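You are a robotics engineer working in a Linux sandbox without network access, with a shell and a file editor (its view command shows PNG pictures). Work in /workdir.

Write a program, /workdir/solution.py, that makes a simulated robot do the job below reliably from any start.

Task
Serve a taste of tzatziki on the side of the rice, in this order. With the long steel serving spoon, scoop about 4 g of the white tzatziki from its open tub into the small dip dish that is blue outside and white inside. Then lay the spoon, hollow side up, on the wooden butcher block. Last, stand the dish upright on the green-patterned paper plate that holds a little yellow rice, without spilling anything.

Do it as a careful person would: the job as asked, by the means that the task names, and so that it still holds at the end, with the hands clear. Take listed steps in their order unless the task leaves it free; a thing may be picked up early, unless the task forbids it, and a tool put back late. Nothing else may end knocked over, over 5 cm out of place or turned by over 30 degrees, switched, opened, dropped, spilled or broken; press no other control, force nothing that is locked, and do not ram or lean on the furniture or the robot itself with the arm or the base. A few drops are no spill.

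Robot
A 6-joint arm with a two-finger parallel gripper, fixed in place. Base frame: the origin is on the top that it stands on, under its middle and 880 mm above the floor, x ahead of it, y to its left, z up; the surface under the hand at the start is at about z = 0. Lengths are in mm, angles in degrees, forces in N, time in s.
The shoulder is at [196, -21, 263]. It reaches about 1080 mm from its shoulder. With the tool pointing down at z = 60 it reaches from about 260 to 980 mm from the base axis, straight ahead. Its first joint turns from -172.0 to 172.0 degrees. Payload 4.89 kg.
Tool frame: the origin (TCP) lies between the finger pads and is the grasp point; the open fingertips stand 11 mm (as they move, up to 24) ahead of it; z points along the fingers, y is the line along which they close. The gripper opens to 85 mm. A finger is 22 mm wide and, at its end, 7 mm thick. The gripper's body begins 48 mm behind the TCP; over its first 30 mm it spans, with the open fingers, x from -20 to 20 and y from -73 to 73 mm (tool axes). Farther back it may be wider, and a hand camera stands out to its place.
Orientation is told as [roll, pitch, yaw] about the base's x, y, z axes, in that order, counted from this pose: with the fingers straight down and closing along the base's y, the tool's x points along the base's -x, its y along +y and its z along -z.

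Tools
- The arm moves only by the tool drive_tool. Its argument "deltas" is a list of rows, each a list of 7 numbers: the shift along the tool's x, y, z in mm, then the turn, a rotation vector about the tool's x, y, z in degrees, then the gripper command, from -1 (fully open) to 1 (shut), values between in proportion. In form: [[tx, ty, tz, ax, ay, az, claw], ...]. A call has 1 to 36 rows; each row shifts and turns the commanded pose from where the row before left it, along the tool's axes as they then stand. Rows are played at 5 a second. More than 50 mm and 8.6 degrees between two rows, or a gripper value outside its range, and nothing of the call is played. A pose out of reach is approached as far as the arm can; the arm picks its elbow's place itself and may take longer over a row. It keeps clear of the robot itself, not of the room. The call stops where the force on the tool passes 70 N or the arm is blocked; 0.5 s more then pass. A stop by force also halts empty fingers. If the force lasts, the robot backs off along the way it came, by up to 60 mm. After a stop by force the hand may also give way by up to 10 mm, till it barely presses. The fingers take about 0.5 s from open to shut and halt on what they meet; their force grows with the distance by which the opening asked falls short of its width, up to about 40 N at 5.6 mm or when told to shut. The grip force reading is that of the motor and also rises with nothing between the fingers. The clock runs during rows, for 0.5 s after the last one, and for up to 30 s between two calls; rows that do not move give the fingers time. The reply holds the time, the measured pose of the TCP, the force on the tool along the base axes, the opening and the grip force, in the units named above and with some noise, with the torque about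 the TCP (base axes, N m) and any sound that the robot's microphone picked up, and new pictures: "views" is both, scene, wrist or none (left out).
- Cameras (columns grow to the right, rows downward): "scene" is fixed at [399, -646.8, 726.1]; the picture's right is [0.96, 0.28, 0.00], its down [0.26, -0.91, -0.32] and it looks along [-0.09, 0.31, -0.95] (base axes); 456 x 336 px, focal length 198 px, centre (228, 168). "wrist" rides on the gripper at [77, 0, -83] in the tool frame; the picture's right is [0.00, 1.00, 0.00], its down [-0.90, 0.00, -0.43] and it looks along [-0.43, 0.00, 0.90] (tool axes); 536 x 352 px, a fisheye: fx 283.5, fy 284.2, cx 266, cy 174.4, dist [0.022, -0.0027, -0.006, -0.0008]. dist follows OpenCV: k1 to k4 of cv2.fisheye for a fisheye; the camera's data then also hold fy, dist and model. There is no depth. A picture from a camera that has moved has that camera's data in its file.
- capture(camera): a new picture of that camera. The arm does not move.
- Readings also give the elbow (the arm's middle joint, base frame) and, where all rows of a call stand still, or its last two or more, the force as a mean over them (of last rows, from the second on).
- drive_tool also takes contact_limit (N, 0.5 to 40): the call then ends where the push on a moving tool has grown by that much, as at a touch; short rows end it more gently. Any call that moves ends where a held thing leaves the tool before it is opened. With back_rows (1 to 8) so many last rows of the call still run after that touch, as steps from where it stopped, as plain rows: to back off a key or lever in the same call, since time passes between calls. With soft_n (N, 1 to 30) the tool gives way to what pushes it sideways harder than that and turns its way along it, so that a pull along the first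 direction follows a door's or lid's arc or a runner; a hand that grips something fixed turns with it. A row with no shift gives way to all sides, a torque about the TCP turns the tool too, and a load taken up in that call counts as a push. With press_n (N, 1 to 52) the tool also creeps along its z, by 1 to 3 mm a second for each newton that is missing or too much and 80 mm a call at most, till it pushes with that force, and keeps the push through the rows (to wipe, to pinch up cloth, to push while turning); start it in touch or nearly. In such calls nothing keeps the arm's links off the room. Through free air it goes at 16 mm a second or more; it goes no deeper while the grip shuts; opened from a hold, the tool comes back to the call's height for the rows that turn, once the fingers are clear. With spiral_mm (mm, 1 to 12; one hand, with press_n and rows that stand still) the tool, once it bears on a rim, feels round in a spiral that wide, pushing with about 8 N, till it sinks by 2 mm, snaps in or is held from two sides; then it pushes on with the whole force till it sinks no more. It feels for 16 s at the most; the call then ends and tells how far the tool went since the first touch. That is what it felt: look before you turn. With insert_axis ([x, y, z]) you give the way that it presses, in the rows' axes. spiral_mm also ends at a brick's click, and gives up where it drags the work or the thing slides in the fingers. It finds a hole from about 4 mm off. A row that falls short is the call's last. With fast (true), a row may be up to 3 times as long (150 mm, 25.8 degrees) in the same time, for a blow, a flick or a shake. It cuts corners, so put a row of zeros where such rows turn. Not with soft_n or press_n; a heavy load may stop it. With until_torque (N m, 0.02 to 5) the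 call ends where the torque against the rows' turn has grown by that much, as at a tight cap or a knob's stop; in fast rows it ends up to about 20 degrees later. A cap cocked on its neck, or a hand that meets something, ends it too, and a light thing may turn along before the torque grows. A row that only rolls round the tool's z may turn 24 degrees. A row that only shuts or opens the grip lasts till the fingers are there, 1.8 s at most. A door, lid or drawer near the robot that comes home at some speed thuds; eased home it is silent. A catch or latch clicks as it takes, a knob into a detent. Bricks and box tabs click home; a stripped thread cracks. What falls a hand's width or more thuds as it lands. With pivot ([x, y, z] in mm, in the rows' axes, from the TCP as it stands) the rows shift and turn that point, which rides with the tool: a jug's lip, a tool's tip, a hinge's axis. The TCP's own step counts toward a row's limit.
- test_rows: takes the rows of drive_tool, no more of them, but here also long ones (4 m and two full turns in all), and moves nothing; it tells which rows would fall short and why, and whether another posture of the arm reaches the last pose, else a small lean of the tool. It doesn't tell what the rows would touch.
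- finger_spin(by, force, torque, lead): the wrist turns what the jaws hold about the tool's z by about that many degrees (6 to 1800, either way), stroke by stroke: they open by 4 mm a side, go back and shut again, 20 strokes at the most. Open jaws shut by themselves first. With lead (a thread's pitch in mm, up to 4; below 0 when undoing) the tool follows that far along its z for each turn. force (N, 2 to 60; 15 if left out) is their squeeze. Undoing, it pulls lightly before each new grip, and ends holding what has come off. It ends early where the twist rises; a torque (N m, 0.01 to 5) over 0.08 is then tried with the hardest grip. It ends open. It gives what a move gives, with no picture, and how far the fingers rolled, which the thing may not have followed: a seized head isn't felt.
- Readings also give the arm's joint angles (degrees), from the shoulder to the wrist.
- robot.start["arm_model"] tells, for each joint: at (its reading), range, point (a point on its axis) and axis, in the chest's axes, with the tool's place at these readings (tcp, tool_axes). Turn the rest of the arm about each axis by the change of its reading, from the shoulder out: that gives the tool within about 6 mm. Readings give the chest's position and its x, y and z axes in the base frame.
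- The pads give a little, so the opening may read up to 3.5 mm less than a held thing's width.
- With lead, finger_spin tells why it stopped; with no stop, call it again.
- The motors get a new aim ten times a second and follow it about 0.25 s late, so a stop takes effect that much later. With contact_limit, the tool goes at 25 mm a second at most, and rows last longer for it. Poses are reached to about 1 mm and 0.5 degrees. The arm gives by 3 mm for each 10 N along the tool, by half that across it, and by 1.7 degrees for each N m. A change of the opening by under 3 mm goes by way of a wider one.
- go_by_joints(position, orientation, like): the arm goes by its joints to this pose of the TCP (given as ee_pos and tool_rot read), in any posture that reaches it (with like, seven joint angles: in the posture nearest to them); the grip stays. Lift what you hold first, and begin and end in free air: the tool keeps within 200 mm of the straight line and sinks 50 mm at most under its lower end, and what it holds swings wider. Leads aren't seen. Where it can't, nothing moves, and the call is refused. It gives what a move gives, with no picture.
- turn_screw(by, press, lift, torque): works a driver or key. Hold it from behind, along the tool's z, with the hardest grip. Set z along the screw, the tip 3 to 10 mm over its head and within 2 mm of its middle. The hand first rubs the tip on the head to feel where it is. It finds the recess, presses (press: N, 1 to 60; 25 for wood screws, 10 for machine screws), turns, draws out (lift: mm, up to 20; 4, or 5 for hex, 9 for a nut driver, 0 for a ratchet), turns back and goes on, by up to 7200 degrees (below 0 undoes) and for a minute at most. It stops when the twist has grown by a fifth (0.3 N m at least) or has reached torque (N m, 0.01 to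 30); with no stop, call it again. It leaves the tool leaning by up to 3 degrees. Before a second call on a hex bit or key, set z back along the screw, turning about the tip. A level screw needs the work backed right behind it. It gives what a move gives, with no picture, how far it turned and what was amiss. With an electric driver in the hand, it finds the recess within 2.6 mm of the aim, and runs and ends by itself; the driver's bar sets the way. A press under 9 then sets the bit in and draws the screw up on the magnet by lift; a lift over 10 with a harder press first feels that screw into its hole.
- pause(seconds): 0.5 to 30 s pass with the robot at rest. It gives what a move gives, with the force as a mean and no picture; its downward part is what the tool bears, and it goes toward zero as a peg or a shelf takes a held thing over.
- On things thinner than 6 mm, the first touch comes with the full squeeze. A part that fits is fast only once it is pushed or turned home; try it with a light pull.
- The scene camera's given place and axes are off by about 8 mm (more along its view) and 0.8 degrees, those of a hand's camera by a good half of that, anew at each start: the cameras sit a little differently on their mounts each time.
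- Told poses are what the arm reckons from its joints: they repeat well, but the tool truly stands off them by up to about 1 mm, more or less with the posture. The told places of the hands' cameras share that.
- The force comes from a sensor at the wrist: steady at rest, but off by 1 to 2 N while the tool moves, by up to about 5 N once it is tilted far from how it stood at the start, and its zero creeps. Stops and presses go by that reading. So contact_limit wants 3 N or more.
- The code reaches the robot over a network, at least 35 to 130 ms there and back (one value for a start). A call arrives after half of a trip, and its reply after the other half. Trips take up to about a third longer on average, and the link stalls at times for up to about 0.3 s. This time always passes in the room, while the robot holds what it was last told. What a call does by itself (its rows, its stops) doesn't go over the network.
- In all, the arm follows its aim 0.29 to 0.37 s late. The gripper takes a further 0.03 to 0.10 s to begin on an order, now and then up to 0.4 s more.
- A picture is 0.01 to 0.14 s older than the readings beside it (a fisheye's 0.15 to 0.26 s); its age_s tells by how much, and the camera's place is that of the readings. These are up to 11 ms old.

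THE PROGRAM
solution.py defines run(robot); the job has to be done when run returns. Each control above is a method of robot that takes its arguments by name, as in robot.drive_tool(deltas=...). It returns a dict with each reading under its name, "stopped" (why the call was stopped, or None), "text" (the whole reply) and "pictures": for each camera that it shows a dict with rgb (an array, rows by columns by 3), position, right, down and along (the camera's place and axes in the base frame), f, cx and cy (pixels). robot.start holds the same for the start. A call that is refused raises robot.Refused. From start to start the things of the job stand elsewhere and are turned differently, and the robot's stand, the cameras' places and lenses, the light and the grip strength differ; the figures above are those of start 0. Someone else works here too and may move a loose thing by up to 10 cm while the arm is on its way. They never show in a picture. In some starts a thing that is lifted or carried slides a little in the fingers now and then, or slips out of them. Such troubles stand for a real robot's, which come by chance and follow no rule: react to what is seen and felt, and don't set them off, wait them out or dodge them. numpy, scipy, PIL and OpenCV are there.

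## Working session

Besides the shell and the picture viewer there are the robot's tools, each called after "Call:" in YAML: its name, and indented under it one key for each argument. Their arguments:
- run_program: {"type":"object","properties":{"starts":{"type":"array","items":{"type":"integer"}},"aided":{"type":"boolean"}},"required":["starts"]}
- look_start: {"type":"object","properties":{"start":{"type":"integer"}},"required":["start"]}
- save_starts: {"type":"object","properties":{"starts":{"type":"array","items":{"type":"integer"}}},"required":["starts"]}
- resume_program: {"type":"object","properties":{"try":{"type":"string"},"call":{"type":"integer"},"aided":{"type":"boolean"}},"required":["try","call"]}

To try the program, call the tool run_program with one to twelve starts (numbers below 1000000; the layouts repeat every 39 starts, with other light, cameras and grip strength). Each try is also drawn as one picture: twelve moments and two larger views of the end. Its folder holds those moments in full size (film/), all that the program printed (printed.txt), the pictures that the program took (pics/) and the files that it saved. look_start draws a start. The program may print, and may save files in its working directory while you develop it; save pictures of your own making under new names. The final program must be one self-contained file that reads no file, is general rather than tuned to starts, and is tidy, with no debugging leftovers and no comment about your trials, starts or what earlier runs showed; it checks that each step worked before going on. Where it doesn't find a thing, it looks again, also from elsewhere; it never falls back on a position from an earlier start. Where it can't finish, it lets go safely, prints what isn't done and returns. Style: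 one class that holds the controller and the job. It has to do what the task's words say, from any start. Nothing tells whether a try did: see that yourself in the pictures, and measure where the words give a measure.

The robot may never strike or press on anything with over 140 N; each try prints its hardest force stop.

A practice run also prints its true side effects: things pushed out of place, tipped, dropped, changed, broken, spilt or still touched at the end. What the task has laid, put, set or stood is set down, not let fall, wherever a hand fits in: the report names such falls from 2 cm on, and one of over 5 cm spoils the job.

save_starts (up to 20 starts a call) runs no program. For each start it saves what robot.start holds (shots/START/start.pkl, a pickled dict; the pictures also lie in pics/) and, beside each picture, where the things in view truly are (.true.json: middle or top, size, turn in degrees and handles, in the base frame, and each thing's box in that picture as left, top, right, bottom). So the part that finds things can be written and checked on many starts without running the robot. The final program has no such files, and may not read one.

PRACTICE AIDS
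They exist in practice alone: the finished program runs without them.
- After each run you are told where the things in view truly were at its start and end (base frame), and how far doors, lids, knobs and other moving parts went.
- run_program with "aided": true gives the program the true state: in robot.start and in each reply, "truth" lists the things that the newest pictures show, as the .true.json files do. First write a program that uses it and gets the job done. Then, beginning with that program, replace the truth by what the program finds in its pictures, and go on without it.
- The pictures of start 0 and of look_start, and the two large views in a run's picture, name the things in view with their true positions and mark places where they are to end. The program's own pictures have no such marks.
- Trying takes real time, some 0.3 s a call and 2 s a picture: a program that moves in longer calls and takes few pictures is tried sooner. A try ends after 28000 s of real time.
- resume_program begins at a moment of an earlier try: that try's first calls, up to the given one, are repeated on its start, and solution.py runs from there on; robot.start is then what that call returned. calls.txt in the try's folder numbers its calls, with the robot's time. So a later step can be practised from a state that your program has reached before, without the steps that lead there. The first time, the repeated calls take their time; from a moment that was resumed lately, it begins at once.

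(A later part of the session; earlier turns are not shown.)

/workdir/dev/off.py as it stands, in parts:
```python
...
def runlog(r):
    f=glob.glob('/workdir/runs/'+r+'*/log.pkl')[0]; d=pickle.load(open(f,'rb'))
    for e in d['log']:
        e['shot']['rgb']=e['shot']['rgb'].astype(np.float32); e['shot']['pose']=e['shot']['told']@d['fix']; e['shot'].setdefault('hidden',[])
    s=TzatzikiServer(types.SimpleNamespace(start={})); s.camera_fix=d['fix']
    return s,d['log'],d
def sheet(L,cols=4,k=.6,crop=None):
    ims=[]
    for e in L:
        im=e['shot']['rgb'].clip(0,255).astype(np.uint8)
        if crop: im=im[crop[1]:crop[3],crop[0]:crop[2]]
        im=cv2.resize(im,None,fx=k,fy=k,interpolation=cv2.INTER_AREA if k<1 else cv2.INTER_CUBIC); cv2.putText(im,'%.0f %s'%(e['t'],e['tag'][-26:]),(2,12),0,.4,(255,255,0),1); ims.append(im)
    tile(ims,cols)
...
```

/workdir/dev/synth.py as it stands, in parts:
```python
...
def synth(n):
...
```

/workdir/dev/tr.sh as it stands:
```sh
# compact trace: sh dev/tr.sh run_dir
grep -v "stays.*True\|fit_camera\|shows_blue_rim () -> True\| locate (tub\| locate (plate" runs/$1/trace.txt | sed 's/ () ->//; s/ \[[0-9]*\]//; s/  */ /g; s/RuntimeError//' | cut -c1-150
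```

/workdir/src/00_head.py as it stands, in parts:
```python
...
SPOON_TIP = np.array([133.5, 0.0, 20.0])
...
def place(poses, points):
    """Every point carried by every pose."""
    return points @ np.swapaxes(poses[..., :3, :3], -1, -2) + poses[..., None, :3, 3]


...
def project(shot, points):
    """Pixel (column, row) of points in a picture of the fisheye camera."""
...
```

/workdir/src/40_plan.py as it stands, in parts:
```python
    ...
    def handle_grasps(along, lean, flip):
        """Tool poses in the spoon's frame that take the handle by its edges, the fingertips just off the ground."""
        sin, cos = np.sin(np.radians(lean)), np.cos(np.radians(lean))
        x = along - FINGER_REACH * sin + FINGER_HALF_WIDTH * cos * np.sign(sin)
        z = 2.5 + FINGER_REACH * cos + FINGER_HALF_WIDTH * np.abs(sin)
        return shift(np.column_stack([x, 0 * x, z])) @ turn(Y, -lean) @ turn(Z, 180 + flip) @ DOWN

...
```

Call:
run_program:
  starts: [121,151,117,132]

```text
start 121: the program ran to its end; ended at 358 s after 191 calls; force stops 0; side effects: none; picture: runs/035_start121/film.png
truly, at the start (base frame, mm): serving spoon middle [934.0, 538.0, 11.0], turned -51.0 degrees; tzatziki tub middle [606.0, 749.0, 34.0], turned -52.0 degrees; dip dish middle [481.0, 834.0, 15.0], turned 45.0 degrees; butcher block middle [266.0, 510.0, 30.0], turned 45.0 degrees; paper plate middle [202.0, 619.0, 73.0], turned 45.0 degrees; pita wedge middle [126.0, 461.0, 89.0]; pita wedge middle [174.0, 460.0, 91.0]; kefta kebab middle [134.0, 313.0, 93.0], turned -65.0 degrees; kefta kebab middle [193.0, 384.0, 106.0], turned 25.0 degrees; kefta kebab middle [173.0, 315.0, 93.0], turned -65.0 degrees; kefta kebab middle [213.0, 353.0, 105.0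], turned 25.0 degrees; serving platter middle [192.0, 356.0, 73.0], turned 45.0 degrees; pita wedge middle [241.0, 466.0, 91.0]; kefta kebab middle [223.0, 321.0, 105.0], turned 26.0 degrees
truly, at the end (base frame, mm): serving spoon middle [440.0, 538.0, 71.0], turned 105.0 degrees; tzatziki tub middle [606.0, 749.0, 34.0], turned -52.0 degrees; dip dish middle [169.0, 600.0, 78.0], turned 89.0 degrees; butcher block middle [266.0, 510.0, 30.0], turned 45.0 degrees; paper plate middle [202.0, 619.0, 72.0], turned 45.0 degrees; pita wedge middle [241.0, 466.0, 91.0]; pita wedge middle [174.0, 460.0, 91.0]; pita wedge middle [126.0, 461.0, 89.0]; kefta kebab middle [193.0, 384.0, 106.0], turned 25.0 degrees; kefta kebab middle [214.0, 353.0, 105.0], turned 25.0 degrees; serving platter middle [192.0, 356.0, 73.0], turned 45.0 degrees; kefta kebab middle [173.0, 314.0, 93.0], turned -65.0 degrees; paper bowl middle [288.0, 824.0, 81.0], turned 45.0 degrees; kefta kebab middle [134.0, 313.0, 93.0], turned -65.0 degrees
Trouble: the spoon is not where it was seen.

start 151: the program ran to its end; ended at 346 s after 176 calls; force stops 0; side effects: none; picture: runs/035_start151/film.png
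truly, at the start (base frame, mm): serving spoon middle [977.0, 532.0, 11.0], turned -179.0 degrees; tzatziki tub middle [611.0, 775.0, 34.0], turned 118.0 degrees; dip dish middle [481.0, 834.0, 15.0], turned 45.0 degrees; butcher block middle [266.0, 510.0, 30.0], turned 45.0 degrees; paper plate middle [202.0, 619.0, 73.0], turned 45.0 degrees; pita wedge middle [241.0, 466.0, 91.0]; kefta kebab middle [193.0, 384.0, 106.0], turned 25.0 degrees; kefta kebab middle [213.0, 353.0, 105.0], turned 25.0 degrees; pita wedge middle [174.0, 460.0, 91.0]; kefta kebab middle [223.0, 321.0, 105.0], turned 26.0 degrees; serving platter middle [192.0, 356.0, 73.0], turned 45.0 degrees; pita wedge middle [126.0, 461.0, 89.0]; kefta kebab middle [173.0, 315.0, 93.0], turned -65.0 degrees; kefta kebab middle [134.0, 313.0, 93.0], turned -65.0 degrees; paper bowl middle [288.0, 824.0, 81.0], turned 45.0 degrees
truly, at the end (base frame, mm): serving spoon middle [622.0, 360.0, 11.0], turned -150.0 degrees; tzatziki tub middle [611.0, 775.0, 34.0], turned 118.0 degrees; dip dish middle [481.0, 834.0, 15.0], turned 45.0 degrees; butcher block middle [266.0, 510.0, 30.0], turned 45.0 degrees; paper plate middle [202.0, 619.0, 73.0], turned 45.0 degrees; tzatziki tub lid middle [732.0, 661.0, 5.0], turned 45.0 degrees; pita wedge middle [241.0, 466.0, 91.0]; kefta kebab middle [223.0, 321.0, 105.0], turned 26.0 degrees; kefta kebab middle [213.0, 353.0, 105.0], turned 25.0 degrees
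Trouble: the spoon is not where it was seen.
Trouble: the arm fell short of a pose.
Trouble: there is no way to the next pose.
Trouble: there is no way to the next pose.
Trouble: there is no way to the next pose.
Trouble: there is no way to the next pose.
Trouble: there is no way to the next pose.
Trouble: there is no way to the next pose.
Trouble: there is no way to the next pose.
Trouble: there is no way to the next pose.
Trouble: there is no way to the next pose.
Trouble: there is no way to the next pose.
Trouble: the arm fell short of a pose.
Not done: spooning the tzatziki into the dish; laying the spoon on the block; standing the dish on the plate.

start 117: the program ran to its end; ended at 507 s after 259 calls; force stops 0; side effects: none; picture: runs/035_start117/film.png
truly, at the start (base frame, mm): serving spoon middle [447.0, -831.0, 11.0], turned 167.0 degrees; tzatziki tub middle [750.0, -580.0, 34.0], turned -45.0 degrees; dip dish middle [842.0, -657.0, 15.0], turned 126.0 degrees; butcher block middle [510.0, -266.0, 30.0], turned -45.0 degrees; paper plate middle [619.0, -201.0, 73.0], turned -45.0 degrees; pita wedge middle [461.0, -126.0, 89.0]; pita wedge middle [460.0, -174.0, 91.0]; kefta kebab middle [384.0, -192.0, 106.0], turned -65.0 degrees; pita wedge middle [466.0, -240.0, 91.0]; kefta kebab middle [353.0, -213.0, 105.0], turned -65.0 degrees; kefta kebab middle [313.0, -134.0, 93.0], turned -155.0 degrees; kefta kebab middle [315.0, -173.0, 93.0], turned -155.0 degrees; serving platter middle [356.0, -191.0, 73.0], turned -45.0 degrees; kefta kebab middle [321.0, -223.0, 105.0], turned -64.0 degrees; paper bowl middle [824.0, -288.0, 81.0], turned -45.0 degrees
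truly, at the end (base frame, mm): serving spoon middle [496.0, -422.0, 71.0], turned 0.0 degrees; tzatziki tub middle [750.0, -580.0, 34.0], turned -45.0 degrees; dip dish middle [599.0, -159.0, 78.0], turned -113.0 degrees; butcher block middle [510.0, -266.0, 30.0], turned -45.0 degrees; paper plate middle [619.0, -201.0, 72.0], turned -45.0 degrees; pita wedge middle [460.0, -174.0, 91.0]; pita wedge middle [466.0, -240.0, 91.0]; pita wedge middle [461.0, -126.0, 89.0]; kefta kebab middle [384.0, -192.0, 106.0], turned -65.0 degrees; kefta kebab middle [353.0, -213.0, 105.0], turned -65.0 degrees; serving platter middle [356.0, -191.0, 73.0], turned -45.0 degrees; kefta kebab middle [315.0, -173.0, 93.0], turned -155.0 degrees; kefta kebab middle [321.0, -223.0, 105.0], turned -64.0 degrees; kefta kebab middle [313.0, -134.0, 93.0], turned -155.0 degrees; paper bowl middle [824.0, -288.0, 81.0], turned -45.0 degrees
Trouble: the spoon slipped out of the fingers.
Trouble: the spoon is not where it was seen.
Trouble: the way to the spoon is blocked.

start 132: the program ran to its end; ended at 540 s after 266 calls; force stops 0; side effects: none; picture: runs/035_start132/film.png
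truly, at the start (base frame, mm): serving spoon middle [329.0, -795.0, 11.0], turned 118.0 degrees; tzatziki tub middle [727.0, -592.0, 34.0], turned 58.0 degrees; dip dish middle [828.0, -679.0, 15.0], turned -148.0 degrees; butcher block middle [510.0, -266.0, 30.0], turned -45.0 degrees; paper plate middle [619.0, -201.0, 73.0], turned -45.0 degrees; kefta kebab middle [321.0, -223.0, 105.0], turned -64.0 degrees; kefta kebab middle [353.0, -213.0, 105.0], turned -65.0 degrees; kefta kebab middle [384.0, -192.0, 106.0], turned -65.0 degrees; pita wedge middle [466.0, -240.0, 91.0]; kefta kebab middle [315.0, -173.0, 93.0], turned -155.0 degrees; serving platter middle [356.0, -191.0, 73.0], turned -45.0 degrees; pita wedge middle [460.0, -174.0, 91.0]; kefta kebab middle [313.0, -134.0, 93.0], turned -155.0 degrees; pita wedge middle [461.0, -126.0, 89.0]
truly, at the end (base frame, mm): serving spoon middle [532.0, -421.0, 71.0], turned 180.0 degrees; tzatziki tub middle [727.0, -592.0, 34.0], turned 58.0 degrees; dip dish middle [600.0, -166.0, 78.0], turned -11.0 degrees; butcher block middle [510.0, -266.0, 30.0], turned -45.0 degrees; paper plate middle [619.0, -201.0, 72.0], turned -45.0 degrees; pita wedge middle [466.0, -240.0, 91.0]; pita wedge middle [460.0, -174.0, 91.0]; pita wedge middle [461.0, -126.0, 89.0]; kefta kebab middle [384.0, -192.0, 106.0], turned -65.0 degrees; kefta kebab middle [353.0, -213.0, 105.0], turned -65.0 degrees; serving platter middle [356.0, -191.0, 73.0], turned -45.0 degrees; kefta kebab middle [315.0, -173.0, 93.0], turned -155.0 degrees; kefta kebab middle [321.0, -223.0, 105.0], turned -64.0 degrees; kefta kebab middle [313.0, -134.0, 93.0], turned -155.0 degrees; paper bowl middle [824.0, -288.0, 81.0], turned -45.0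 degrees
Trouble: the spoon is not where it was seen.
Trouble: the spoon is not where it was seen.
Trouble: the spoon is not where it was seen.
Trouble: the spoon is not where it was seen.
Trouble: the spoon is not where it was seen.
Trouble: the spoon is not where it was seen.
Trouble: the spoon is not where it was seen.
Trouble: the spoon is not where it was seen.
```

```bash
cd /workdir; for s in 151 132 117 121; do echo == $s; sh dev/tr.sh 035_start$s | uniq | head -90; done
```

```text
== 151
61.2 locate (dish) -> (,) ([482.7, 833.5, 0.0],0.82) w 85.1 
104.8 locate_spoon (<976 530 0|-180>,0.54,-3.12) w 85.1 
104.8 plan_fetch (<101 38 29|-7>,12.00,<650 360 0|-150>) w 85.1 
123.6 stays (spoon) -> False (0.08,2.39) w 11.5 
126.5 take !! ('the spoon is not where it was seen')
126.5 move_spoon !! ('the spoon is not where it was seen')
126.5 take_spoon !! ('the spoon is not where it was seen')
139.5 locate_spoon (<1025 555 1|179>,0.49,11.05) w 84.8 
139.5 plan_fetch (<121 32 29|-26>,12.00,<650 360 0|-150>) w 84.8 
163.1 take (spoon,12.00) -> w 2.9 
176.5 set_down w 14.7 
176.5 move_spoon w 14.7 
183.3 locate_spoon (<644 365 2|-146>,0.54,-13.64) w 14.7 
183.3 plan_fetch (<-1 0 33|-0>,28.00,<620 360 0|-150>) w 14.7 
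206.4 take (spoon,28.00) -> w 10.4 
217.9 set_down w 30.1 
217.9 move_spoon w 30.1 
225.1 locate_spoon (<622 359 0|-150>,0.53,0.56) w 30.1 
249.1 take (spoon,30) -> w 11.2 
250.6 take_spoon w 11.2 
257.4 refit_grasp ([1.1, 0.2, 0.1, 0.4, -0.4, 0.9],0.69) w 11.2 
259.6 refit_grasp ([0.2, -0.1, 0.2, 0.6, 0.1, -4.7],0.63) w 11.2 
267.1 refit_grasp ([-0.0, 0.0, -0.7, 0.2, 0.0, 2.7],0.64) w 11.2 
267.1 weigh_load 0.00 (20.00,0.48) w 11.2 
270.3 refit_grasp ([1.4, -0.2, -0.1, 0.5, 0.1, 0.3],0.58) w 11.2 
277.7 refit_grasp ([-0.5, 0.0, 0.1, 0.8, 0.4, -1.5],0.64) w 11.2 
277.7 weigh_load 0.00 (14.50,0.41) w 11.2 
281.0 refit_grasp ([0.5, 0.0, -0.0, 0.2, -0.1, 0.8],0.61) w 11.2 
288.7 refit_grasp ([-0.4, -0.1, 0.1, 0.4, 0.2, -0.6],0.60) w 11.2 
288.7 weigh_load 0.00 (17.50,0.51) w 11.2 
291.9 refit_grasp ([0.3, -0.1, 0.2, 0.2, -0.2, 1.6],0.58) w 11.2 
299.8 refit_grasp ([-0.9, 0.1, -0.2, -0.9, 0.4, -9.4],0.53) w 11.2 
299.8 weigh_load 0.00 (35.00,0.58) w 11.2 
303.2 refit_grasp ([-9.3, -0.9, -0.5, -13.8, 0.5, 1.6],0.62) w 11.2 
304.6 scoop !! ('the arm fell short of a pose')
306.6 scoop !! ('there is no way to the next pose')
308.7 scoop !! ('there is no way to the next pose')
310.6 scoop !! ('there is no way to the next pose')
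312.7 scoop !! ('there is no way to the next pose')
314.9 scoop !! ('there is no way to the next pose')
317.0 scoop !! ('there is no way to the next pose')
319.1 scoop !! ('there is no way to the next pose')
321.7 scoop !! ('there is no way to the next pose')
324.2 scoop !! ('there is no way to the next pose')
326.8 scoop !! ('there is no way to the next pose')
346.3 set_down w 31.2 
346.3 put_back w 31.2 
== 132
51.5 locate (dish) -> (,) ([828.1, -680.0, 0.0],0.84) w 85.1 
97.2 locate_spoon (<328 -794 0|118>,0.58,-3.06) w 85.1 
97.2 plan_fetch (<4 0 28|-0>,28.00,<320 -630 0|120>) w 85.1 
115.5 stays (spoon) -> False (0.27,9.57) w 27.7 
118.3 take !! ('the spoon is not where it was seen')
118.3 move_spoon !! ('the spoon is not where it was seen')
118.3 take_spoon !! ('the spoon is not where it was seen')
132.1 locate_spoon (<374 -839 0|117>,0.60,-4.05) w 84.8 
132.1 plan_fetch (<-9 0 30|-0>,28.00,<320 -600 0|120>) w 84.8 
146.6 stays (spoon) -> False (0.68,8.13) w 28.3 
148.1 take !! ('the spoon is not where it was seen')
148.1 move_spoon !! ('the spoon is not where it was seen')
148.1 take_spoon !! ('the spoon is not where it was seen')
163.1 locate_spoon (<374 -840 0|117>,0.58,-2.66) w 85.1 
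163.1 plan_fetch (<-9 0 29|-0>,28.00,<320 -600 0|120>) w 85.1 
177.7 stays (spoon) -> False (0.65,6.31) w 28.0 
179.1 take !! ('the spoon is not where it was seen')
179.1 move_spoon !! ('the spoon is not where it was seen')
179.1 take_spoon !! ('the spoon is not where it was seen')
192.9 locate_spoon (<373 -840 0|117>,0.58,-2.21) w 84.8 
192.9 plan_fetch (<-9 0 29|-0>,28.00,<320 -600 0|120>) w 84.8 
206.6 stays (spoon) -> False (0.66,8.57) w 28.0 
208.0 take !! ('the spoon is not where it was seen')
208.0 move_spoon !! ('the spoon is not where it was seen')
208.0 take_spoon !! ('the spoon is not where it was seen')
223.1 locate_spoon (<374 -839 0|117>,0.59,-2.89) w 85.1 
223.1 plan_fetch (<-9 0 30|-0>,28.00,<320 -600 0|120>) w 85.1 
237.8 stays (spoon) -> False (0.66,7.60) w 28.0 
239.2 take !! ('the spoon is not where it was seen')
239.2 move_spoon !! ('the spoon is not where it was seen')
239.2 take_spoon !! ('the spoon is not where it was seen')
253.3 locate_spoon (<374 -840 0|117>,0.59,-2.83) w 85.1 
253.3 plan_fetch (<-9 0 30|-0>,28.00,<320 -600 0|120>) w 85.1 
267.4 stays (spoon) -> False (0.66,8.12) w 28.0 
268.8 take !! ('the spoon is not where it was seen')
268.8 move_spoon !! ('the spoon is not where it was seen')
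268.8 take_spoon !! ('the spoon is not where it was seen')
282.5 locate_spoon (<373 -840 0|117>,0.58,-1.86) w 85.1 
282.5 plan_fetch (<-9 0 29|-0>,28.00,<320 -600 0|120>) w 85.1 
297.8 stays (spoon) -> False (0.65,8.45) w 27.7 
299.2 take !! ('the spoon is not where it was seen')
299.2 move_spoon !! ('the spoon is not where it was seen')
299.2 take_spoon !! ('the spoon is not where it was seen')
313.7 locate_spoon (<374 -839 0|117>,0.59,-3.27) w 84.8 
313.7 plan_fetch (<-9 0 30|-0>,28.00,<320 -600 0|120>) w 84.8 
329.7 stays (spoon) -> False (0.66,6.85) w 28.3 
331.1 take !! ('the spoon is not where it was seen')
331.1 move_spoon !! ('the spoon is not where it was seen')
331.1 take_spoon !! ('the spoon is not where it was seen')
345.1 locate_spoon (<373 -839 0|117>,0.59,-3.14) w 85.1 
345.1 plan_fetch (<-9 0 30|-0>,28.00,<320 -600 0|120>) w 85.1 
371.7 take (spoon,28.00) -> w 12.0 
384.5 set_down w 31.9 
384.5 move_spoon w 31.9 
392.4 locate_spoon (<318 -602 0|120>,0.58,1.95) w 31.9 
419.8 take (spoon,30) -> w 11.2 
421.4 take_spoon w 11.2 
428.3 refit_grasp ([2.0, 1.0, -0.6, 0.7, -0.1, -0.8],0.62) w 11.2 
431.5 refit_grasp ([0.2, -0.0, 0.1, 0.1, -0.4, 2.9],0.63) w 11.2 
440.2 refit_grasp ([-0.1, 0.2, 0.2, 0.1, 0.4, -3.9],0.61) w 11.2 
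440.2 weigh_load 3.31 (20.50,0.79) w 11.2 
440.2 scoop (4.00) -> w 11.2 
445.9 refit_grasp ([-0.4, -0.1, -0.0, -0.0, 0.2, -0.2],0.60) w 11.2 
448.3 refit_grasp ([0.1, -0.1, -0.2, 0.1, -0.0, 0.8],0.57) w 11.2 
448.3 weigh_load 3.09 (20.00,0.76) w 11.2 
462.0 refit_grasp ([-0.2, -0.0, -0.0, -0.1, -0.2, 0.5],0.57) w 11.2 
462.0 weigh_load 0.00 (21.00,0.48) w 11.2 
462.0 pour (270.00,-35.00) w 11.2 
479.7 set_down w 31.1 
489.2 locate_spoon (<531 -422 60|180>,0.65,-0.19) w 85.1 
504.3 locate (dish) -> (,) ([828.1, -680.4, 0.0],0.81) w 85.1 
504.3 shows_dollop True (25.50,0.86) w 85.1 
523.4 take (dish,20) -> w 5.3 
540.2 set_down w 16.8 
== 117
56.5 locate (dish) -> (,) ([842.2, -656.4, 0.0],0.82) w 85.1 
104.6 locate_spoon (<445 -832 0|167>,0.47,-1.17) w 85.1 
104.6 plan_fetch (<-9 0 29|180>,28.00,<410 -720 0|-45>) w 85.1 
128.4 take (spoon,28.00) -> w 12.1 
134.7 move_spoon !! ('the spoon slipped out of the fingers')
134.7 take_spoon !! ('the spoon slipped out of the fingers')
160.2 locate_spoon (<418 -740 2|-69>,0.44,15.70) w 85.1 
160.2 plan_fetch (<-7 0 34|180>,28.00,<410 -720 0|-60>) w 85.1 
179.3 stays (spoon) -> False (0.52,7.05) w 27.5 
182.4 take !! ('the spoon is not where it was seen')
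182.4 move_spoon !! ('the spoon is not where it was seen')
182.4 take_spoon !! ('the spoon is not where it was seen')
195.4 locate_spoon (<415 -740 2|-69>,0.47,12.93) w 85.1 
195.4 plan_fetch (<-1 0 33|180>,28.00,<410 -720 0|-60>) w 85.1 
219.2 take (spoon,28.00) -> w 10.3 
230.6 set_down w 29.9 
230.6 move_spoon w 29.9 
238.8 locate_spoon (<410 -722 0|-59>,0.48,1.40) w 29.9 
261.7 take !! ('the way to the spoon is blocked')
261.7 take_spoon !! ('the way to the spoon is blocked')
275.5 locate_spoon (<410 -723 0|-59>,0.48,0.23) w 85.1 
275.5 plan_fetch (<-9 0 29|180>,28.00,<440 -690 0|-45>) w 85.1 
301.3 take (spoon,28.00) -> w 12.1 
312.6 set_down w 32.3 
312.6 move_spoon w 32.3 
320.8 locate_spoon (<440 -691 0|-45>,0.50,-0.04) w 32.3 
346.0 take (spoon,30) -> w 11.2 
347.6 take_spoon w 11.2 
352.9 refit_grasp ([-0.3, -1.0, -0.2, 0.3, -0.4, 7.5],0.74) w 11.2 
355.4 refit_grasp ([0.2, -0.1, -0.3, 0.7, 0.2, -6.0],0.68) w 11.2 
363.2 refit_grasp ([-0.1, -0.1, -0.2, 1.1, 0.2, -0.2],0.67) w 11.2 
363.2 weigh_load 0.00 (23.50,0.51) w 11.2 
366.7 refit_grasp ([-0.5, -0.2, -0.1, 0.1, -0.2, 3.4],0.68) w 11.2 
374.6 refit_grasp ([0.1, 0.1, 0.0, 4.5, -0.0, -3.8],0.54) w 11.2 
374.6 weigh_load 12.45 (33.50,0.77) w 11.2 
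378.1 refit_grasp ([0.5, -0.2, -0.1, 0.1, -0.1, 2.2],0.60) w 11.2 
385.8 refit_grasp ([-0.1, 0.1, 0.3, 0.7, 0.3, -3.4],0.56) w 11.2 
385.8 weigh_load 8.83 (29.50,0.80) w 11.2 
389.2 refit_grasp ([0.1, -0.0, 0.2, 0.2, 0.1, -0.2],0.59) w 11.2 
396.9 refit_grasp ([0.2, 0.0, -0.0, 0.5, 0.0, -0.4],0.56) w 11.2 
396.9 weigh_load 6.61 (26.50,0.77) w 11.2 
400.3 refit_grasp ([0.2, 0.1, 0.1, 0.1, -0.1, 0.5],0.59) w 11.2 
408.0 refit_grasp ([-0.4, 0.1, -0.2, 0.4, -0.1, 1.0],0.60) w 11.2 
408.0 weigh_load 4.25 (22.50,0.78) w 11.2 
408.0 scoop (4.00) -> w 11.2 
412.7 refit_grasp ([0.2, -0.0, -0.0, -0.2, 0.1, 0.0],0.67) w 11.2 
415.1 refit_grasp ([-0.1, 0.0, -0.1, 0.2, -0.0, -0.1],0.57) w 11.2 
415.1 weigh_load 4.51 (23.00,0.77) w 11.2 
428.0 refit_grasp ([-0.2, 0.1, -0.7, 7.1, -0.3, 0.0],0.63) w 11.2 
428.0 weigh_load 0.00 (35.00,0.54) w 11.2 
428.0 pour (0.00,35.00) w 11.2 
445.3 set_down w 31.7 
455.0 locate_spoon (<498 -423 60|0>,0.63,-1.92) w 85.1 
470.6 locate (dish) -> (,) ([842.0, -657.0, 0.0],0.82) w 85.1 
470.6 shows_dollop True (26.00,0.78) w 85.1 
489.7 take (dish,20) -> w 5.5 
506.8 set_down w 16.7 
== 121
55.5 locate (dish) -> (,) ([481.9, 833.3, 0.0],0.84) w 85.1 
98.5 locate_spoon (<937 535 0|-51>,0.46,-0.06) w 85.1 
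98.5 plan_fetch (<85 -38 29|-7>,12.00,<830 510 0|-15>) w 85.1 
119.3 stays (spoon) -> False (0.09,12.36) w 11.8 
121.9 take !! ('the spoon is not where it was seen')
121.9 move_spoon !! ('the spoon is not where it was seen')
121.9 take_spoon !! ('the spoon is not where it was seen')
133.7 locate_spoon (<921 482 2|-59>,0.48,-15.93) w 85.1 
133.7 plan_fetch (<101 -38 29|-173>,12.00,<860 480 0|-45>) w 85.1 
160.5 take (spoon,12.00) -> w 3.0 
171.2 set_down w 14.8 
171.2 move_spoon w 14.8 
179.1 locate_spoon (<869 484 0|-50>,0.47,-1.02) w 14.8 
179.1 plan_fetch (<85 -38 29|173>,12.00,<710 390 0|45>) w 14.8 
200.7 take (spoon,12.00) -> w 3.3 
213.7 set_down w 14.8 
213.7 move_spoon w 14.8 
221.5 locate_spoon (<708 392 0|43>,0.50,3.21) w 14.8 
249.4 take (spoon,30) -> w 11.5 
250.9 take_spoon w 11.5 
256.2 refit_grasp ([0.6, -0.0, -0.1, 0.8, 0.0, 0.5],0.62) w 11.5 
258.3 refit_grasp ([0.4, -0.1, 0.0, 0.1, -0.1, -0.5],0.66) w 11.5 
265.4 refit_grasp ([0.4, 0.1, 0.0, 0.6, 0.3, -0.9],0.55) w 11.5 
265.4 weigh_load 4.00 (22.00,0.76) w 11.5 
265.4 scoop (4.00) -> w 11.5 
270.1 refit_grasp ([-0.0, 0.0, 0.0, 0.3, 0.1, -0.8],0.68) w 11.5 
272.2 refit_grasp ([0.3, 0.0, -0.0, 0.0, 0.0, -0.6],0.55) w 11.5 
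272.2 weigh_load 4.00 (22.00,0.79) w 11.5 
284.8 refit_grasp ([0.3, 0.0, 0.1, 0.8, -0.2, 0.3],0.68) w 11.5 
284.8 weigh_load 13.48 (34.50,0.66) w 11.5 
284.8 pour (100.00,20.00) w 11.5 
300.4 set_down w 31.1 
309.4 locate_spoon (<441 540 60|106>,0.63,-2.60) w 85.1 
325.0 locate (dish) -> (,) ([481.8, 833.6, 0.0],0.83) w 85.1 
325.0 shows_dollop True (29.50,0.79) w 85.1 
342.9 take (dish,20) -> w 4.4 
358.1 set_down w 15.9 
```

```bash
cd /workdir; cat dev/off.py; cat runs/035_start151/calls.txt | sed -n 120,160p | cut -c1-220
```

```text
import sys,glob,pickle,types,time,numpy as np,cv2
sys.path.insert(0,'/workdir/dev'); from show import tile
np.set_printoptions(suppress=True,linewidth=220,precision=2)
exec(''.join(open(f).read() for f in sorted(glob.glob('/workdir/src/*.py'))))
def load(f,cal=True):
    d=pickle.load(open(f,'rb'))
    for k in('survey','cal','spoon','tub','dish','plate'):
        for x in d[k]: x['rgb']=x['rgb'].astype(np.float32); x['hidden']=[]
    s=TzatzikiServer(types.SimpleNamespace(start=d['start'])); s.shots=list(d['survey'])
    blk=d['truth']['butcher block']; c=np.array(blk['centre'])+30*Z+place(turn(Z,blk['yaw']),np.array([[120,-130,0.]]))[0]
    if cal:
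        s.fit_camera(d['cal'],c)
        for k in('spoon','tub','dish','plate'):
            for x in d[k]: x['pose']=x['told']@s.camera_fix
    return s,d
FILES=sorted(glob.glob('/workdir/runs/02[56]_start*/data.pkl'))
def nm(f): return f.split('_start')[1].split('/')[0]
def runlog(r):
    f=glob.glob('/workdir/runs/'+r+'*/log.pkl')[0]; d=pickle.load(open(f,'rb'))
    for e in d['log']:
        e['shot']['rgb']=e['shot']['rgb'].astype(np.float32); e['shot']['pose']=e['shot']['told']@d['fix']; e['shot'].setdefault('hidden',[])
    s=TzatzikiServer(types.SimpleNamespace(start={})); s.camera_fix=d['fix']
    return s,d['log'],d
def sheet(L,cols=4,k=.6,crop=None):
    ims=[]
    for e in L:
        im=e['shot']['rgb'].clip(0,255).astype(np.uint8)
        if crop: im=im[crop[1]:crop[3],crop[0]:crop[2]]
        im=cv2.resize(im,None,fx=k,fy=k,interpolation=cv2.INTER_AREA if k<1 else cv2.INTER_CUBIC); cv2.putText(im,'%.0f %s'%(e['t'],e['tag'][-26:]),(2,12),0,.4,(255,255,0),1); ims.append(im)
    tile(ims,cols)
_t=open('/workdir/dev/trace.py').read(); exec(_t[_t.index('def restore'):_t.index('def run(')])
def state(r,t):
    s=TzatzikiServer(types.SimpleNamespace(start={})); restore(s,r,t); return s

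def at(s,e):
    s.reading={'ee_pos':e['tool'][:3,3],'tool_rot':Rotation.from_matrix((e['tool']@DOWN)[:3,:3]).as_euler('xyz',degrees=True),'width':e['shot']['width']}
120 239.1 s capture
121 243.6 s drive_tool
122 243.6 s capture
123 245.7 s drive_tool
124 245.7 s capture
125 247.4 s drive_tool
126 249.1 s drive_tool
127 250.6 s drive_tool
128 250.9 s test_rows
129 255.8 s drive_tool
130 257.4 s drive_tool
131 257.4 s capture
132 259.6 s drive_tool
133 259.6 s capture
134 262.4 s drive_tool
135 264.5 s drive_tool
136 267.1 s pause
137 267.1 s capture
138 270.3 s drive_tool
139 270.4 s capture
140 273.1 s drive_tool
141 275.2 s drive_tool
142 277.7 s pause
143 277.8 s capture
144 281.0 s drive_tool
145 281.1 s capture
146 283.8 s drive_tool
147 286.2 s drive_tool
148 288.7 s pause
149 288.7 s capture
150 291.9 s drive_tool
151 292.0 s capture
152 295.0 s drive_tool
153 297.3 s drive_tool
154 299.8 s pause
155 299.9 s capture
156 303.2 s drive_tool
157 303.3 s capture
158 304.6 s drive_tool
159 306.6 s drive_tool
160 308.7 s drive_tool
```

```bash
cd /workdir; python - <<'E'
exec(open('dev/off.py').read())
s,L,d=runlog('035_start151')
L=[e for e in L if 255<e['t']<305]
sheet(L,cols=4,k=1.5,crop=(136,20,396,260))
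E
```

```text
(no output)
```

View /workdir/w/m.png

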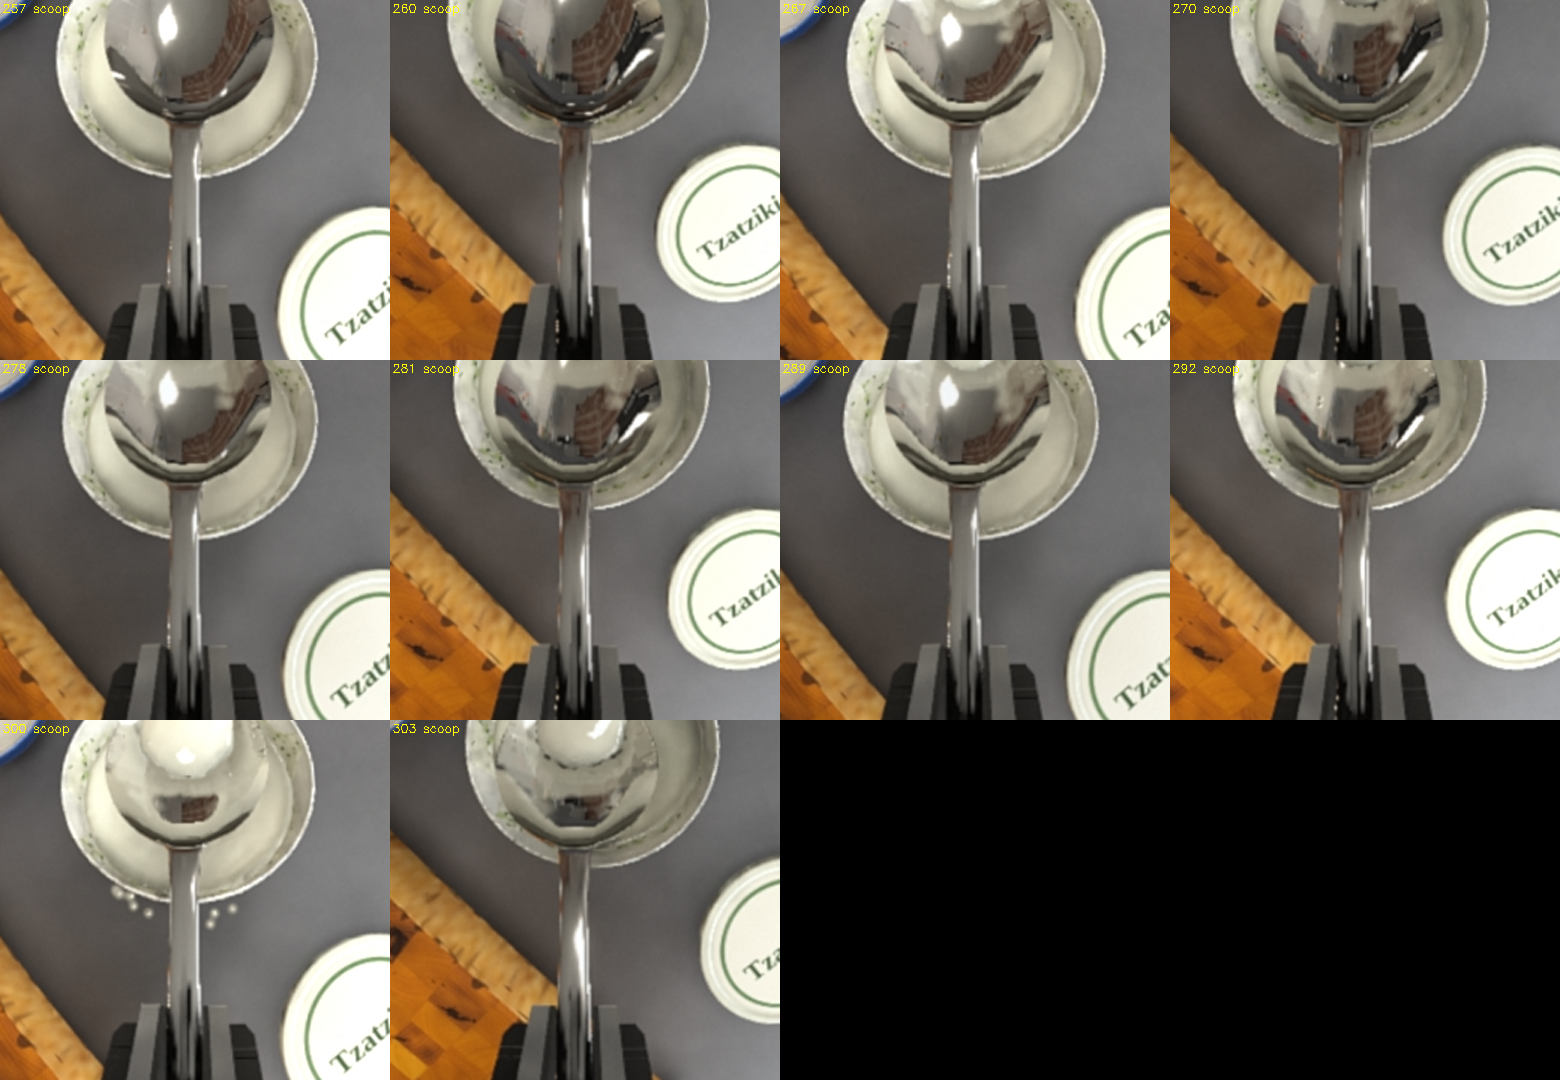

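```bash
cd /workdir; python - <<'E'
exec(open('dev/off.py').read())
s,L,d=runlog('035_start151')
L=[e for e in L if 265<e['t']<305]
print(np.round(L[0]['seat'],2))
for e in L: print(e['t'],project(e['shot'],place(e['tool']@np.linalg.inv(e['grasp']),SPOON_TIP[None])))
sheet(L,cols=4,k=2,crop=(166,0,366,140))
for r in ['035_start117','035_start121','035_start132','033_start42','033_start97','033_start76','033_start119','033_start112','033_start78','033_start79','033_start82']:
    s,L,d=runlog(r)
    e=[e for e in L if e['tag']=='scoop'][0]
    print(r,np.round(np.degrees(np.arctan2(e['seat'][0,2],-e['seat'][2,2]))),e['seat'][:3,3],project(e['shot'],place(e['tool']@np.linalg.inv(e['grasp']),SPOON_TIP[None])))
E
```

```text
[[  0.81  -0.     0.58 -16.78]
 [  0.    -1.    -0.01   0.08]
 [  0.58   0.01  -0.81  28.44]
 [  0.     0.     0.     1.  ]]
267.1 [[261.9  -24.05]]
270.3 [[262.19 -22.48]]
277.7 [[262.53 -22.11]]
281.0 [[261.18 -18.96]]
288.7 [[261.52 -18.96]]
291.9 [[260.   -17.33]]
299.8 [[261.84 -17.61]]
303.2 [[258.5  -19.61]]
035_start117 36.0 [-17.18  -0.7   27.9 ] [[273.06 -28.18]]
035_start121 52.0 [-24.05   0.98  26.23] [[256.32  27.32]]
035_start132 44.0 [-20.91   0.75  27.18] [[270.48   1.11]]
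033_start42 52.0 [-24.46  -0.73  26.03] [[271.3   25.34]]
033_start97 52.0 [-24.06  -0.6   26.35] [[267.74  22.44]]
033_start76 52.0 [-24.53  -0.65  25.96] [[257.43  18.25]]
033_start119 44.0 [-20.9   -1.75  26.28] [[257.38  14.72]]
033_start112 44.0 [-20.8    0.04  27.18] [[271.33   1.65]]
033_start78 52.0 [-24.27   1.77  25.45] [[270.13  25.34]]
033_start79 52.0 [-23.51  -0.09  26.36] [[264.68  30.07]]
033_start82 52.0 [-24.31  -0.48  25.95] [[262.46  22.32]]
```

View /workdir/w/m.png

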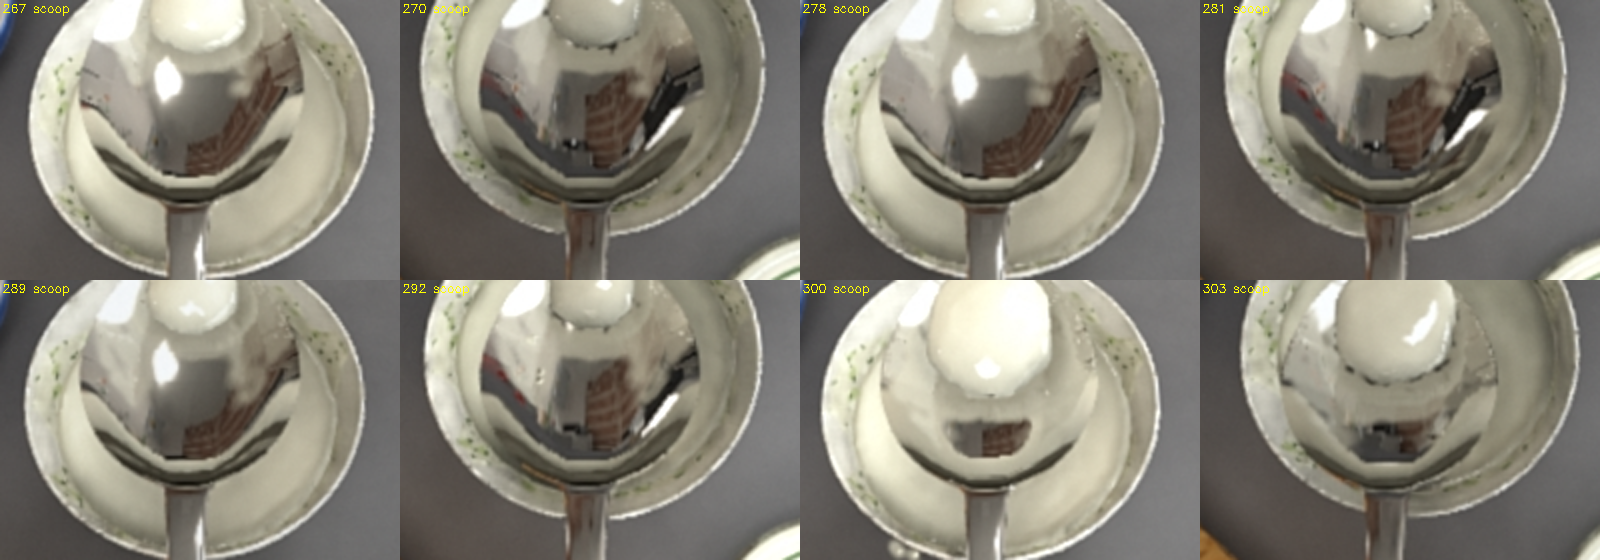

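```bash
cd /workdir; cat dev/synth.py; python - <<'E'
exec(open('dev/off.py').read())
s,L,d=runlog('035_start151')
e=[e for e in L if e['tag']=='scoop'][0]
cam=np.linalg.inv(e['tool'])@e['shot']['told']
sh={**e['shot'],'pose':cam}
for along in (-30,-12,0,10,20):
    print(along,[ (lean,int(project(sh,place(np.linalg.inv(s.handle_grasps(np.array([along]),np.array([lean]),0)[0]),SPOON_TIP[None]))[0,1])) for lean in (60,52,44,36,26,14)])
E
```

```text
exec(open('/workdir/dev/off.py').read())
import json
def things(n):
    T={}
    for f in glob.glob('/workdir/shots/%d/**/*.true.json'%n,recursive=True):
        d=json.load(open(f))
        for x in (d if isinstance(d,list) else d.get('things',d)):
            if 'centre' in x: T[(x['name'],tuple(x['centre']))]=x
    return list(T.values())
def synth(n):
    T=things(n); s=TzatzikiServer(types.SimpleNamespace(start={})); h=np.zeros(MAP_SHAPE); by={x['name']:x for x in T}
    B=by['butcher block']
    for nn,p,sz in(('pepper shaker',(466,118,14),(42,42,88)),('salt shaker',(476,203,14),(42,42,88)),('paper bowl',(237,207,51),(180,180,42))):
        if nn not in by: T.append(dict(name=nn,centre=B['centre']+turn(Z,B['yaw'])[:3,:3]@p,size=sz))
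    lad=np.zeros(MAP_SHAPE,bool)
    for x in T:
        if 'size' not in x or x['name'] in('serving spoon','dip dish','tzatziki tub'): continue
        c,sz=np.array(x['centre']),np.array(x['size']); l=(MAP_CELLS-c)@turn(Z,x.get('yaw',0))[:3,:3]
        m=(length(l[...,:2])<sz[0]/2+3) if abs(sz[0]-sz[1])<6 else (np.abs(l[...,:2])<sz[:2]/2+3).all(-1)
        h[m]=np.maximum(h[m],c[2]+sz[2]/2)
        if x['name']=='butcher block': s.block=m
        elif c[2]>60: lad|=m
    s.free_wood=s.block&~lad
    h[(np.abs(MAP_CELLS[..., :2]) <= STAND_HALF).all(-1)] = STAND_TOP; h[length(MAP_CELLS[..., :2] - SHOULDER[:2]) < COLUMN_RADIUS] = 320
    s.heights=h
    for k,nn,z in(('tub','tzatziki tub',0),('dish','dip dish',0),('plate','paper plate',60)): s.where[k]=np.array([*by[nn]['centre'][:2],z],float)
    sp=by.get('serving spoon'); s.spoon=shift([*sp['centre'][:2],0])@turn(Z,sp['yaw']) if sp else None
    s.map_room(); return s,by
-30 [(60, 35), (52, 12), (44, -11), (36, -35), (26, -67), (14, -106)]
-12 [(60, 45), (52, 24), (44, 3), (36, -18), (26, -45), (14, -79)]
0 [(60, 54), (52, 34), (44, 14), (36, -5), (26, -29), (14, -58)]
10 [(60, 61), (52, 42), (44, 24), (36, 6), (26, -14), (14, -39)]
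20 [(60, 69), (52, 52), (44, 35), (36, 19), (26, 1), (14, -18)]
```

```bash
cd /workdir; cat > /tmp/a.py <<'E'
exec(open('dev/synth.py').read())
from multiprocessing import Pool
G=[(-12,60),(-12,52),(-12,44),(-30,60),(-30,52),(-12,36),(0,44),(10,52),(10,44),(10,36),(20,26)]
def f(n):
    s,by=synth(n)
    al,le=np.array(G,float).T
    gs=s.handle_grasps(al,le,0)
    out=[]
    for g in gs:
        out.append('%3.0f/%3.0f/%3.0f'%tuple(min(999,c(g)[-1].min(initial=np.inf)) for c in (s.scoop_choices,s.pour_choices,s.lay_choices)))
    return '%2d '%n+'  '.join(out)
print(G)
with Pool(4) as p:
    for l in p.map(f,range(39)): print(l)
E
nproc; time python /tmp/a.py
```

```text
2
[(-12, 60), (-12, 52), (-12, 44), (-30, 60), (-30, 52), (-12, 36), (0, 44), (10, 52), (10, 44), (10, 36), (20, 26)]
 0   0/ 10/  0    0/ 10/  0    0/ 10/  0    0/ 10/  0    0/ 10/  0    0/ 10/  0    0/ 10/  0    0/ 10/  0    0/ 10/  0    0/ 15/  0    0/999/  0
 1   0/  6/  0    0/  6/  0    5/  6/  0    0/  6/  0    0/  6/  0   24/  6/  0   10/  6/  0    0/  6/  0   15/  6/  0   34/  6/  0  999/ 10/  0
 2   0/  2/  0    0/  6/  0    0/  6/  0    0/  0/  0    0/  6/  0    0/  6/  0    0/  6/  0    0/  6/  0    0/  6/  0    0/  6/  0   24/ 12/  0
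 3   0/  6/  0    0/  6/  0  999/  6/  0    0/  6/  0    0/  6/  0  999/  6/  0  999/  6/  0    8/  6/  0  999/  6/  0  999/  6/  0  999/ 49/  0
 4   0/  6/ 10    0/  6/  6    0/  6/  6    0/  6/ 15    0/  6/ 10    0/  6/  6    0/  6/  6    0/  6/  6    0/  6/  6    0/  6/  6  999/134/  6
 5   0/  6/  3    0/  6/  3    0/  6/  3    0/  6/  3    0/  6/  3    0/  6/  3    0/  6/  3    0/  6/  3    0/  6/  3   37/  6/  3  999/129/  3
 6   0/  6/  0    0/  6/  0    0/  6/  0    0/  6/  0    0/  6/  0    0/  6/  0    0/  6/  0    0/  6/  0    0/  6/  0    0/  6/  0   29/129/  0
 7   0/  6/ 10    0/  6/  6    0/  6/  6    0/  6/ 15    0/  6/ 10    0/  6/  6    0/  6/  6    0/  6/  6    0/  6/  6    0/  6/  6  999/129/  6
 8   0/  0/  0    0/  0/  0  999/  0/  0    0/  0/  0    0/  0/  0  999/  0/  0  999/  0/  0    7/  0/  0  999/  0/  0  999/  0/  0  999/  0/  0
 9   0/  6/  1    0/ 10/  0    0/ 10/  0    0/  6/  1    0/  7/  0   12/ 15/  0    0/ 10/  0    0/ 10/  0    3/ 10/  0   22/ 20/  0  999/ 34/  0
10   0/  5/  0    0/  6/  0    0/  6/  0    0/  0/  0    0/  3/  0   10/  6/  0    0/  6/  0    0/  6/  0    2/  6/  0   20/  6/  0  999/  6/  0
11   0/  3/  0    0/  6/  0    0/  6/  0    0/  2/  0    0/  6/  0    0/  6/  0    0/  6/  0    0/  6/  0    0/  6/  0    0/  7/  0   11/ 10/  0
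12   0/  6/  0    0/  6/  0    0/ 10/  0    0/  6/  0    0/  6/  0    0/ 11/  0    0/ 10/  0    0/  9/  0    0/ 10/  0    0/ 15/  0   20/ 30/  0
13   0/  0/  0    0/  0/  0    0/  0/  0    0/  0/  0    0/  0/  0   17/  0/  0    3/  0/  0    0/  0/  0    8/  0/  0   27/  0/  0  999/  0/  0
14   0/  0/  1    0/  0/  0    0/  0/  0    0/  0/  1    0/  0/  0   14/  0/  0    0/  1/  0    0/  1/  0    5/  2/  0   24/  3/  0  999/  6/  0
15   0/ 10/  3    0/ 10/  3    0/ 10/  3    0/ 10/  3    0/ 10/  3    0/ 10/  3    0/ 10/  3    0/ 10/  3    0/ 10/  3    0/ 15/  3    0/999/  3
16   0/  4/  0    0/  6/  0    0/  6/  0    0/  0/  0    0/  6/  0    0/  6/  0    0/  6/  0    0/  6/  0    0/  6/  0    0/  6/  0   24/ 11/  0
17   0/  1/  0    0/  1/  0    0/  3/  0    0/  0/  0    0/  0/  0    3/  6/  0    0/  6/  0    0/  6/  0    0/  6/  0   11/  6/  0   38/  6/  0
18   0/  6/  3    0/  6/  3    0/  6/  3    0/  6/  3    0/  6/  3    0/  6/  3    0/  6/  3    0/  6/  3    0/  6/  3    0/  6/  3   26/129/  3
19   0/  6/  3    0/  6/  3    0/  6/  3    0/  6/  3    0/  6/  3    0/  6/  3    0/  6/  3    0/  6/  3    0/  6/  3    0/  6/  3    0/ 67/  3
20   0/  6/  4    0/  6/  3    0/ 10/  3    0/  6/  4    0/  6/  3   16/ 12/  3    2/ 10/  3    0/  7/  3    7/ 10/  3   26/ 19/  3  999/ 37/  3
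21   0/  6/  3    0/  6/  3    0/  6/  3    0/  6/  3    0/  6/  3    0/  6/  3    0/  6/  3    0/  6/  3    0/  6/  3    0/  6/  3  999/ 70/  3
22   0/  0/  0    0/  5/  0    0/  6/  0    0/  0/  0    0/  4/  0    0/  6/  0    0/  6/  0    0/  6/  0    0/  6/  0    0/  6/  0   14/ 13/  0
23   0/  6/  3    0/  6/  3    0/  6/  3    0/  6/  3    0/  6/  3  999/  6/  3    2/  6/  3    0/  6/  3   19/  6/  3  999/  6/  3  999/ 31/  3
24   0/  6/  3    0/  6/  3    0/  6/  3    0/  6/  3    0/  6/  3    0/  6/  3    0/  6/  3    0/  6/  3    0/  6/  3    0/  6/  3    0/129/  3
25   0/  6/  0    0/  6/  0    0/  6/  0    0/  6/  0    0/  6/  0    8/ 10/  0    0/  6/  0    0/  6/  0    0/  6/  0   18/ 10/  0  999/ 22/  0
26   0/  6/  0    0/  6/  0    0/ 10/  0    0/  6/  0    0/  6/  0    6/ 17/  0    0/ 10/  0    0/  9/  0    0/ 13/  0   16/ 18/  0  999/ 35/  0
27   0/  6/  0    0/  6/  0    0/  6/  0    0/  6/  0    0/  6/  0    3/ 10/  0    0/  7/  0    0/  6/  0    0/  9/  0   13/ 10/  0   40/ 25/  0
28   0/  3/  0    0/  4/  0    0/  6/  0    0/  0/  0    0/  0/  0    0/  6/  0    0/  6/  0    0/  6/  0    0/  6/  0    7/  6/  0   35/  6/  0
29   0/ 10/  0    0/ 10/  0    0/ 10/  0    0/ 10/  0    0/ 10/  0    0/ 17/  0    0/ 10/  0    0/ 10/  0    0/ 10/  0    0/ 20/  0    0/368/  0
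30   0/  6/  3    0/  6/  3    0/  6/  3    0/  6/  3    0/  6/  3  999/  6/  3    0/  6/  3    0/  6/  3    0/  6/  3  999/  6/  3  999/ 63/  3
31   0/  0/  0    0/  6/  0    0/  6/  0    0/  0/  0    0/  6/  0   14/  6/  0    0/  6/  0    0/  6/  0    5/  6/  0   24/  6/  0  999/ 17/  0
32   0/  1/  0    0/  6/  0    0/  6/  0    0/  0/  0    0/  6/  0    0/  6/  0    0/  6/  0    0/  6/  0    0/  6/  0    0/  6/  0    0/ 10/  0
33   0/  6/  3    0/  6/  3    0/  6/  3    0/  6/  3    0/  6/  3    0/  6/  3    0/  6/  3    0/  6/  3    0/  6/  3    0/  6/  3  999/129/  3
34   0/  6/ 10    0/  6/  6    0/  6/  6    0/  6/ 15    0/  6/ 10    0/  6/  6    0/  6/  6    0/  6/  6    0/  6/  6    0/  6/  6  999/134/  6
35   0/  6/  0    0/  9/  0    0/ 10/  0    0/  6/  0    0/  7/  0   12/ 15/  0    0/ 10/  0    0/ 10/  0    3/ 10/  0   22/ 19/  0  999/ 33/  0
36   0/  6/  0    0/  6/  0    0/ 10/  0    0/  6/  0    0/  6/  0    0/ 10/  0    0/ 10/  0    0/  6/  0    0/ 10/  0    0/ 12/  0   26/ 21/  0
37   0/ 10/  0    0/ 10/  0  999/ 10/  0    0/ 10/  0    0/ 10/  0  999/ 15/  0  999/ 15/  0    4/ 10/  0  999/ 45/  0  999/ 72/  0  999/999/  0
38   0/  0/  0    0/  0/  0    0/  6/  0    0/  6/  0    0/  2/  0  999/  6/  0    8/  6/  0    0/  0/  0   22/  4/  0  999/  0/  0  999/  6/  0
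real	0m8.705s
user	0m15.192s
sys	0m0.889s
```

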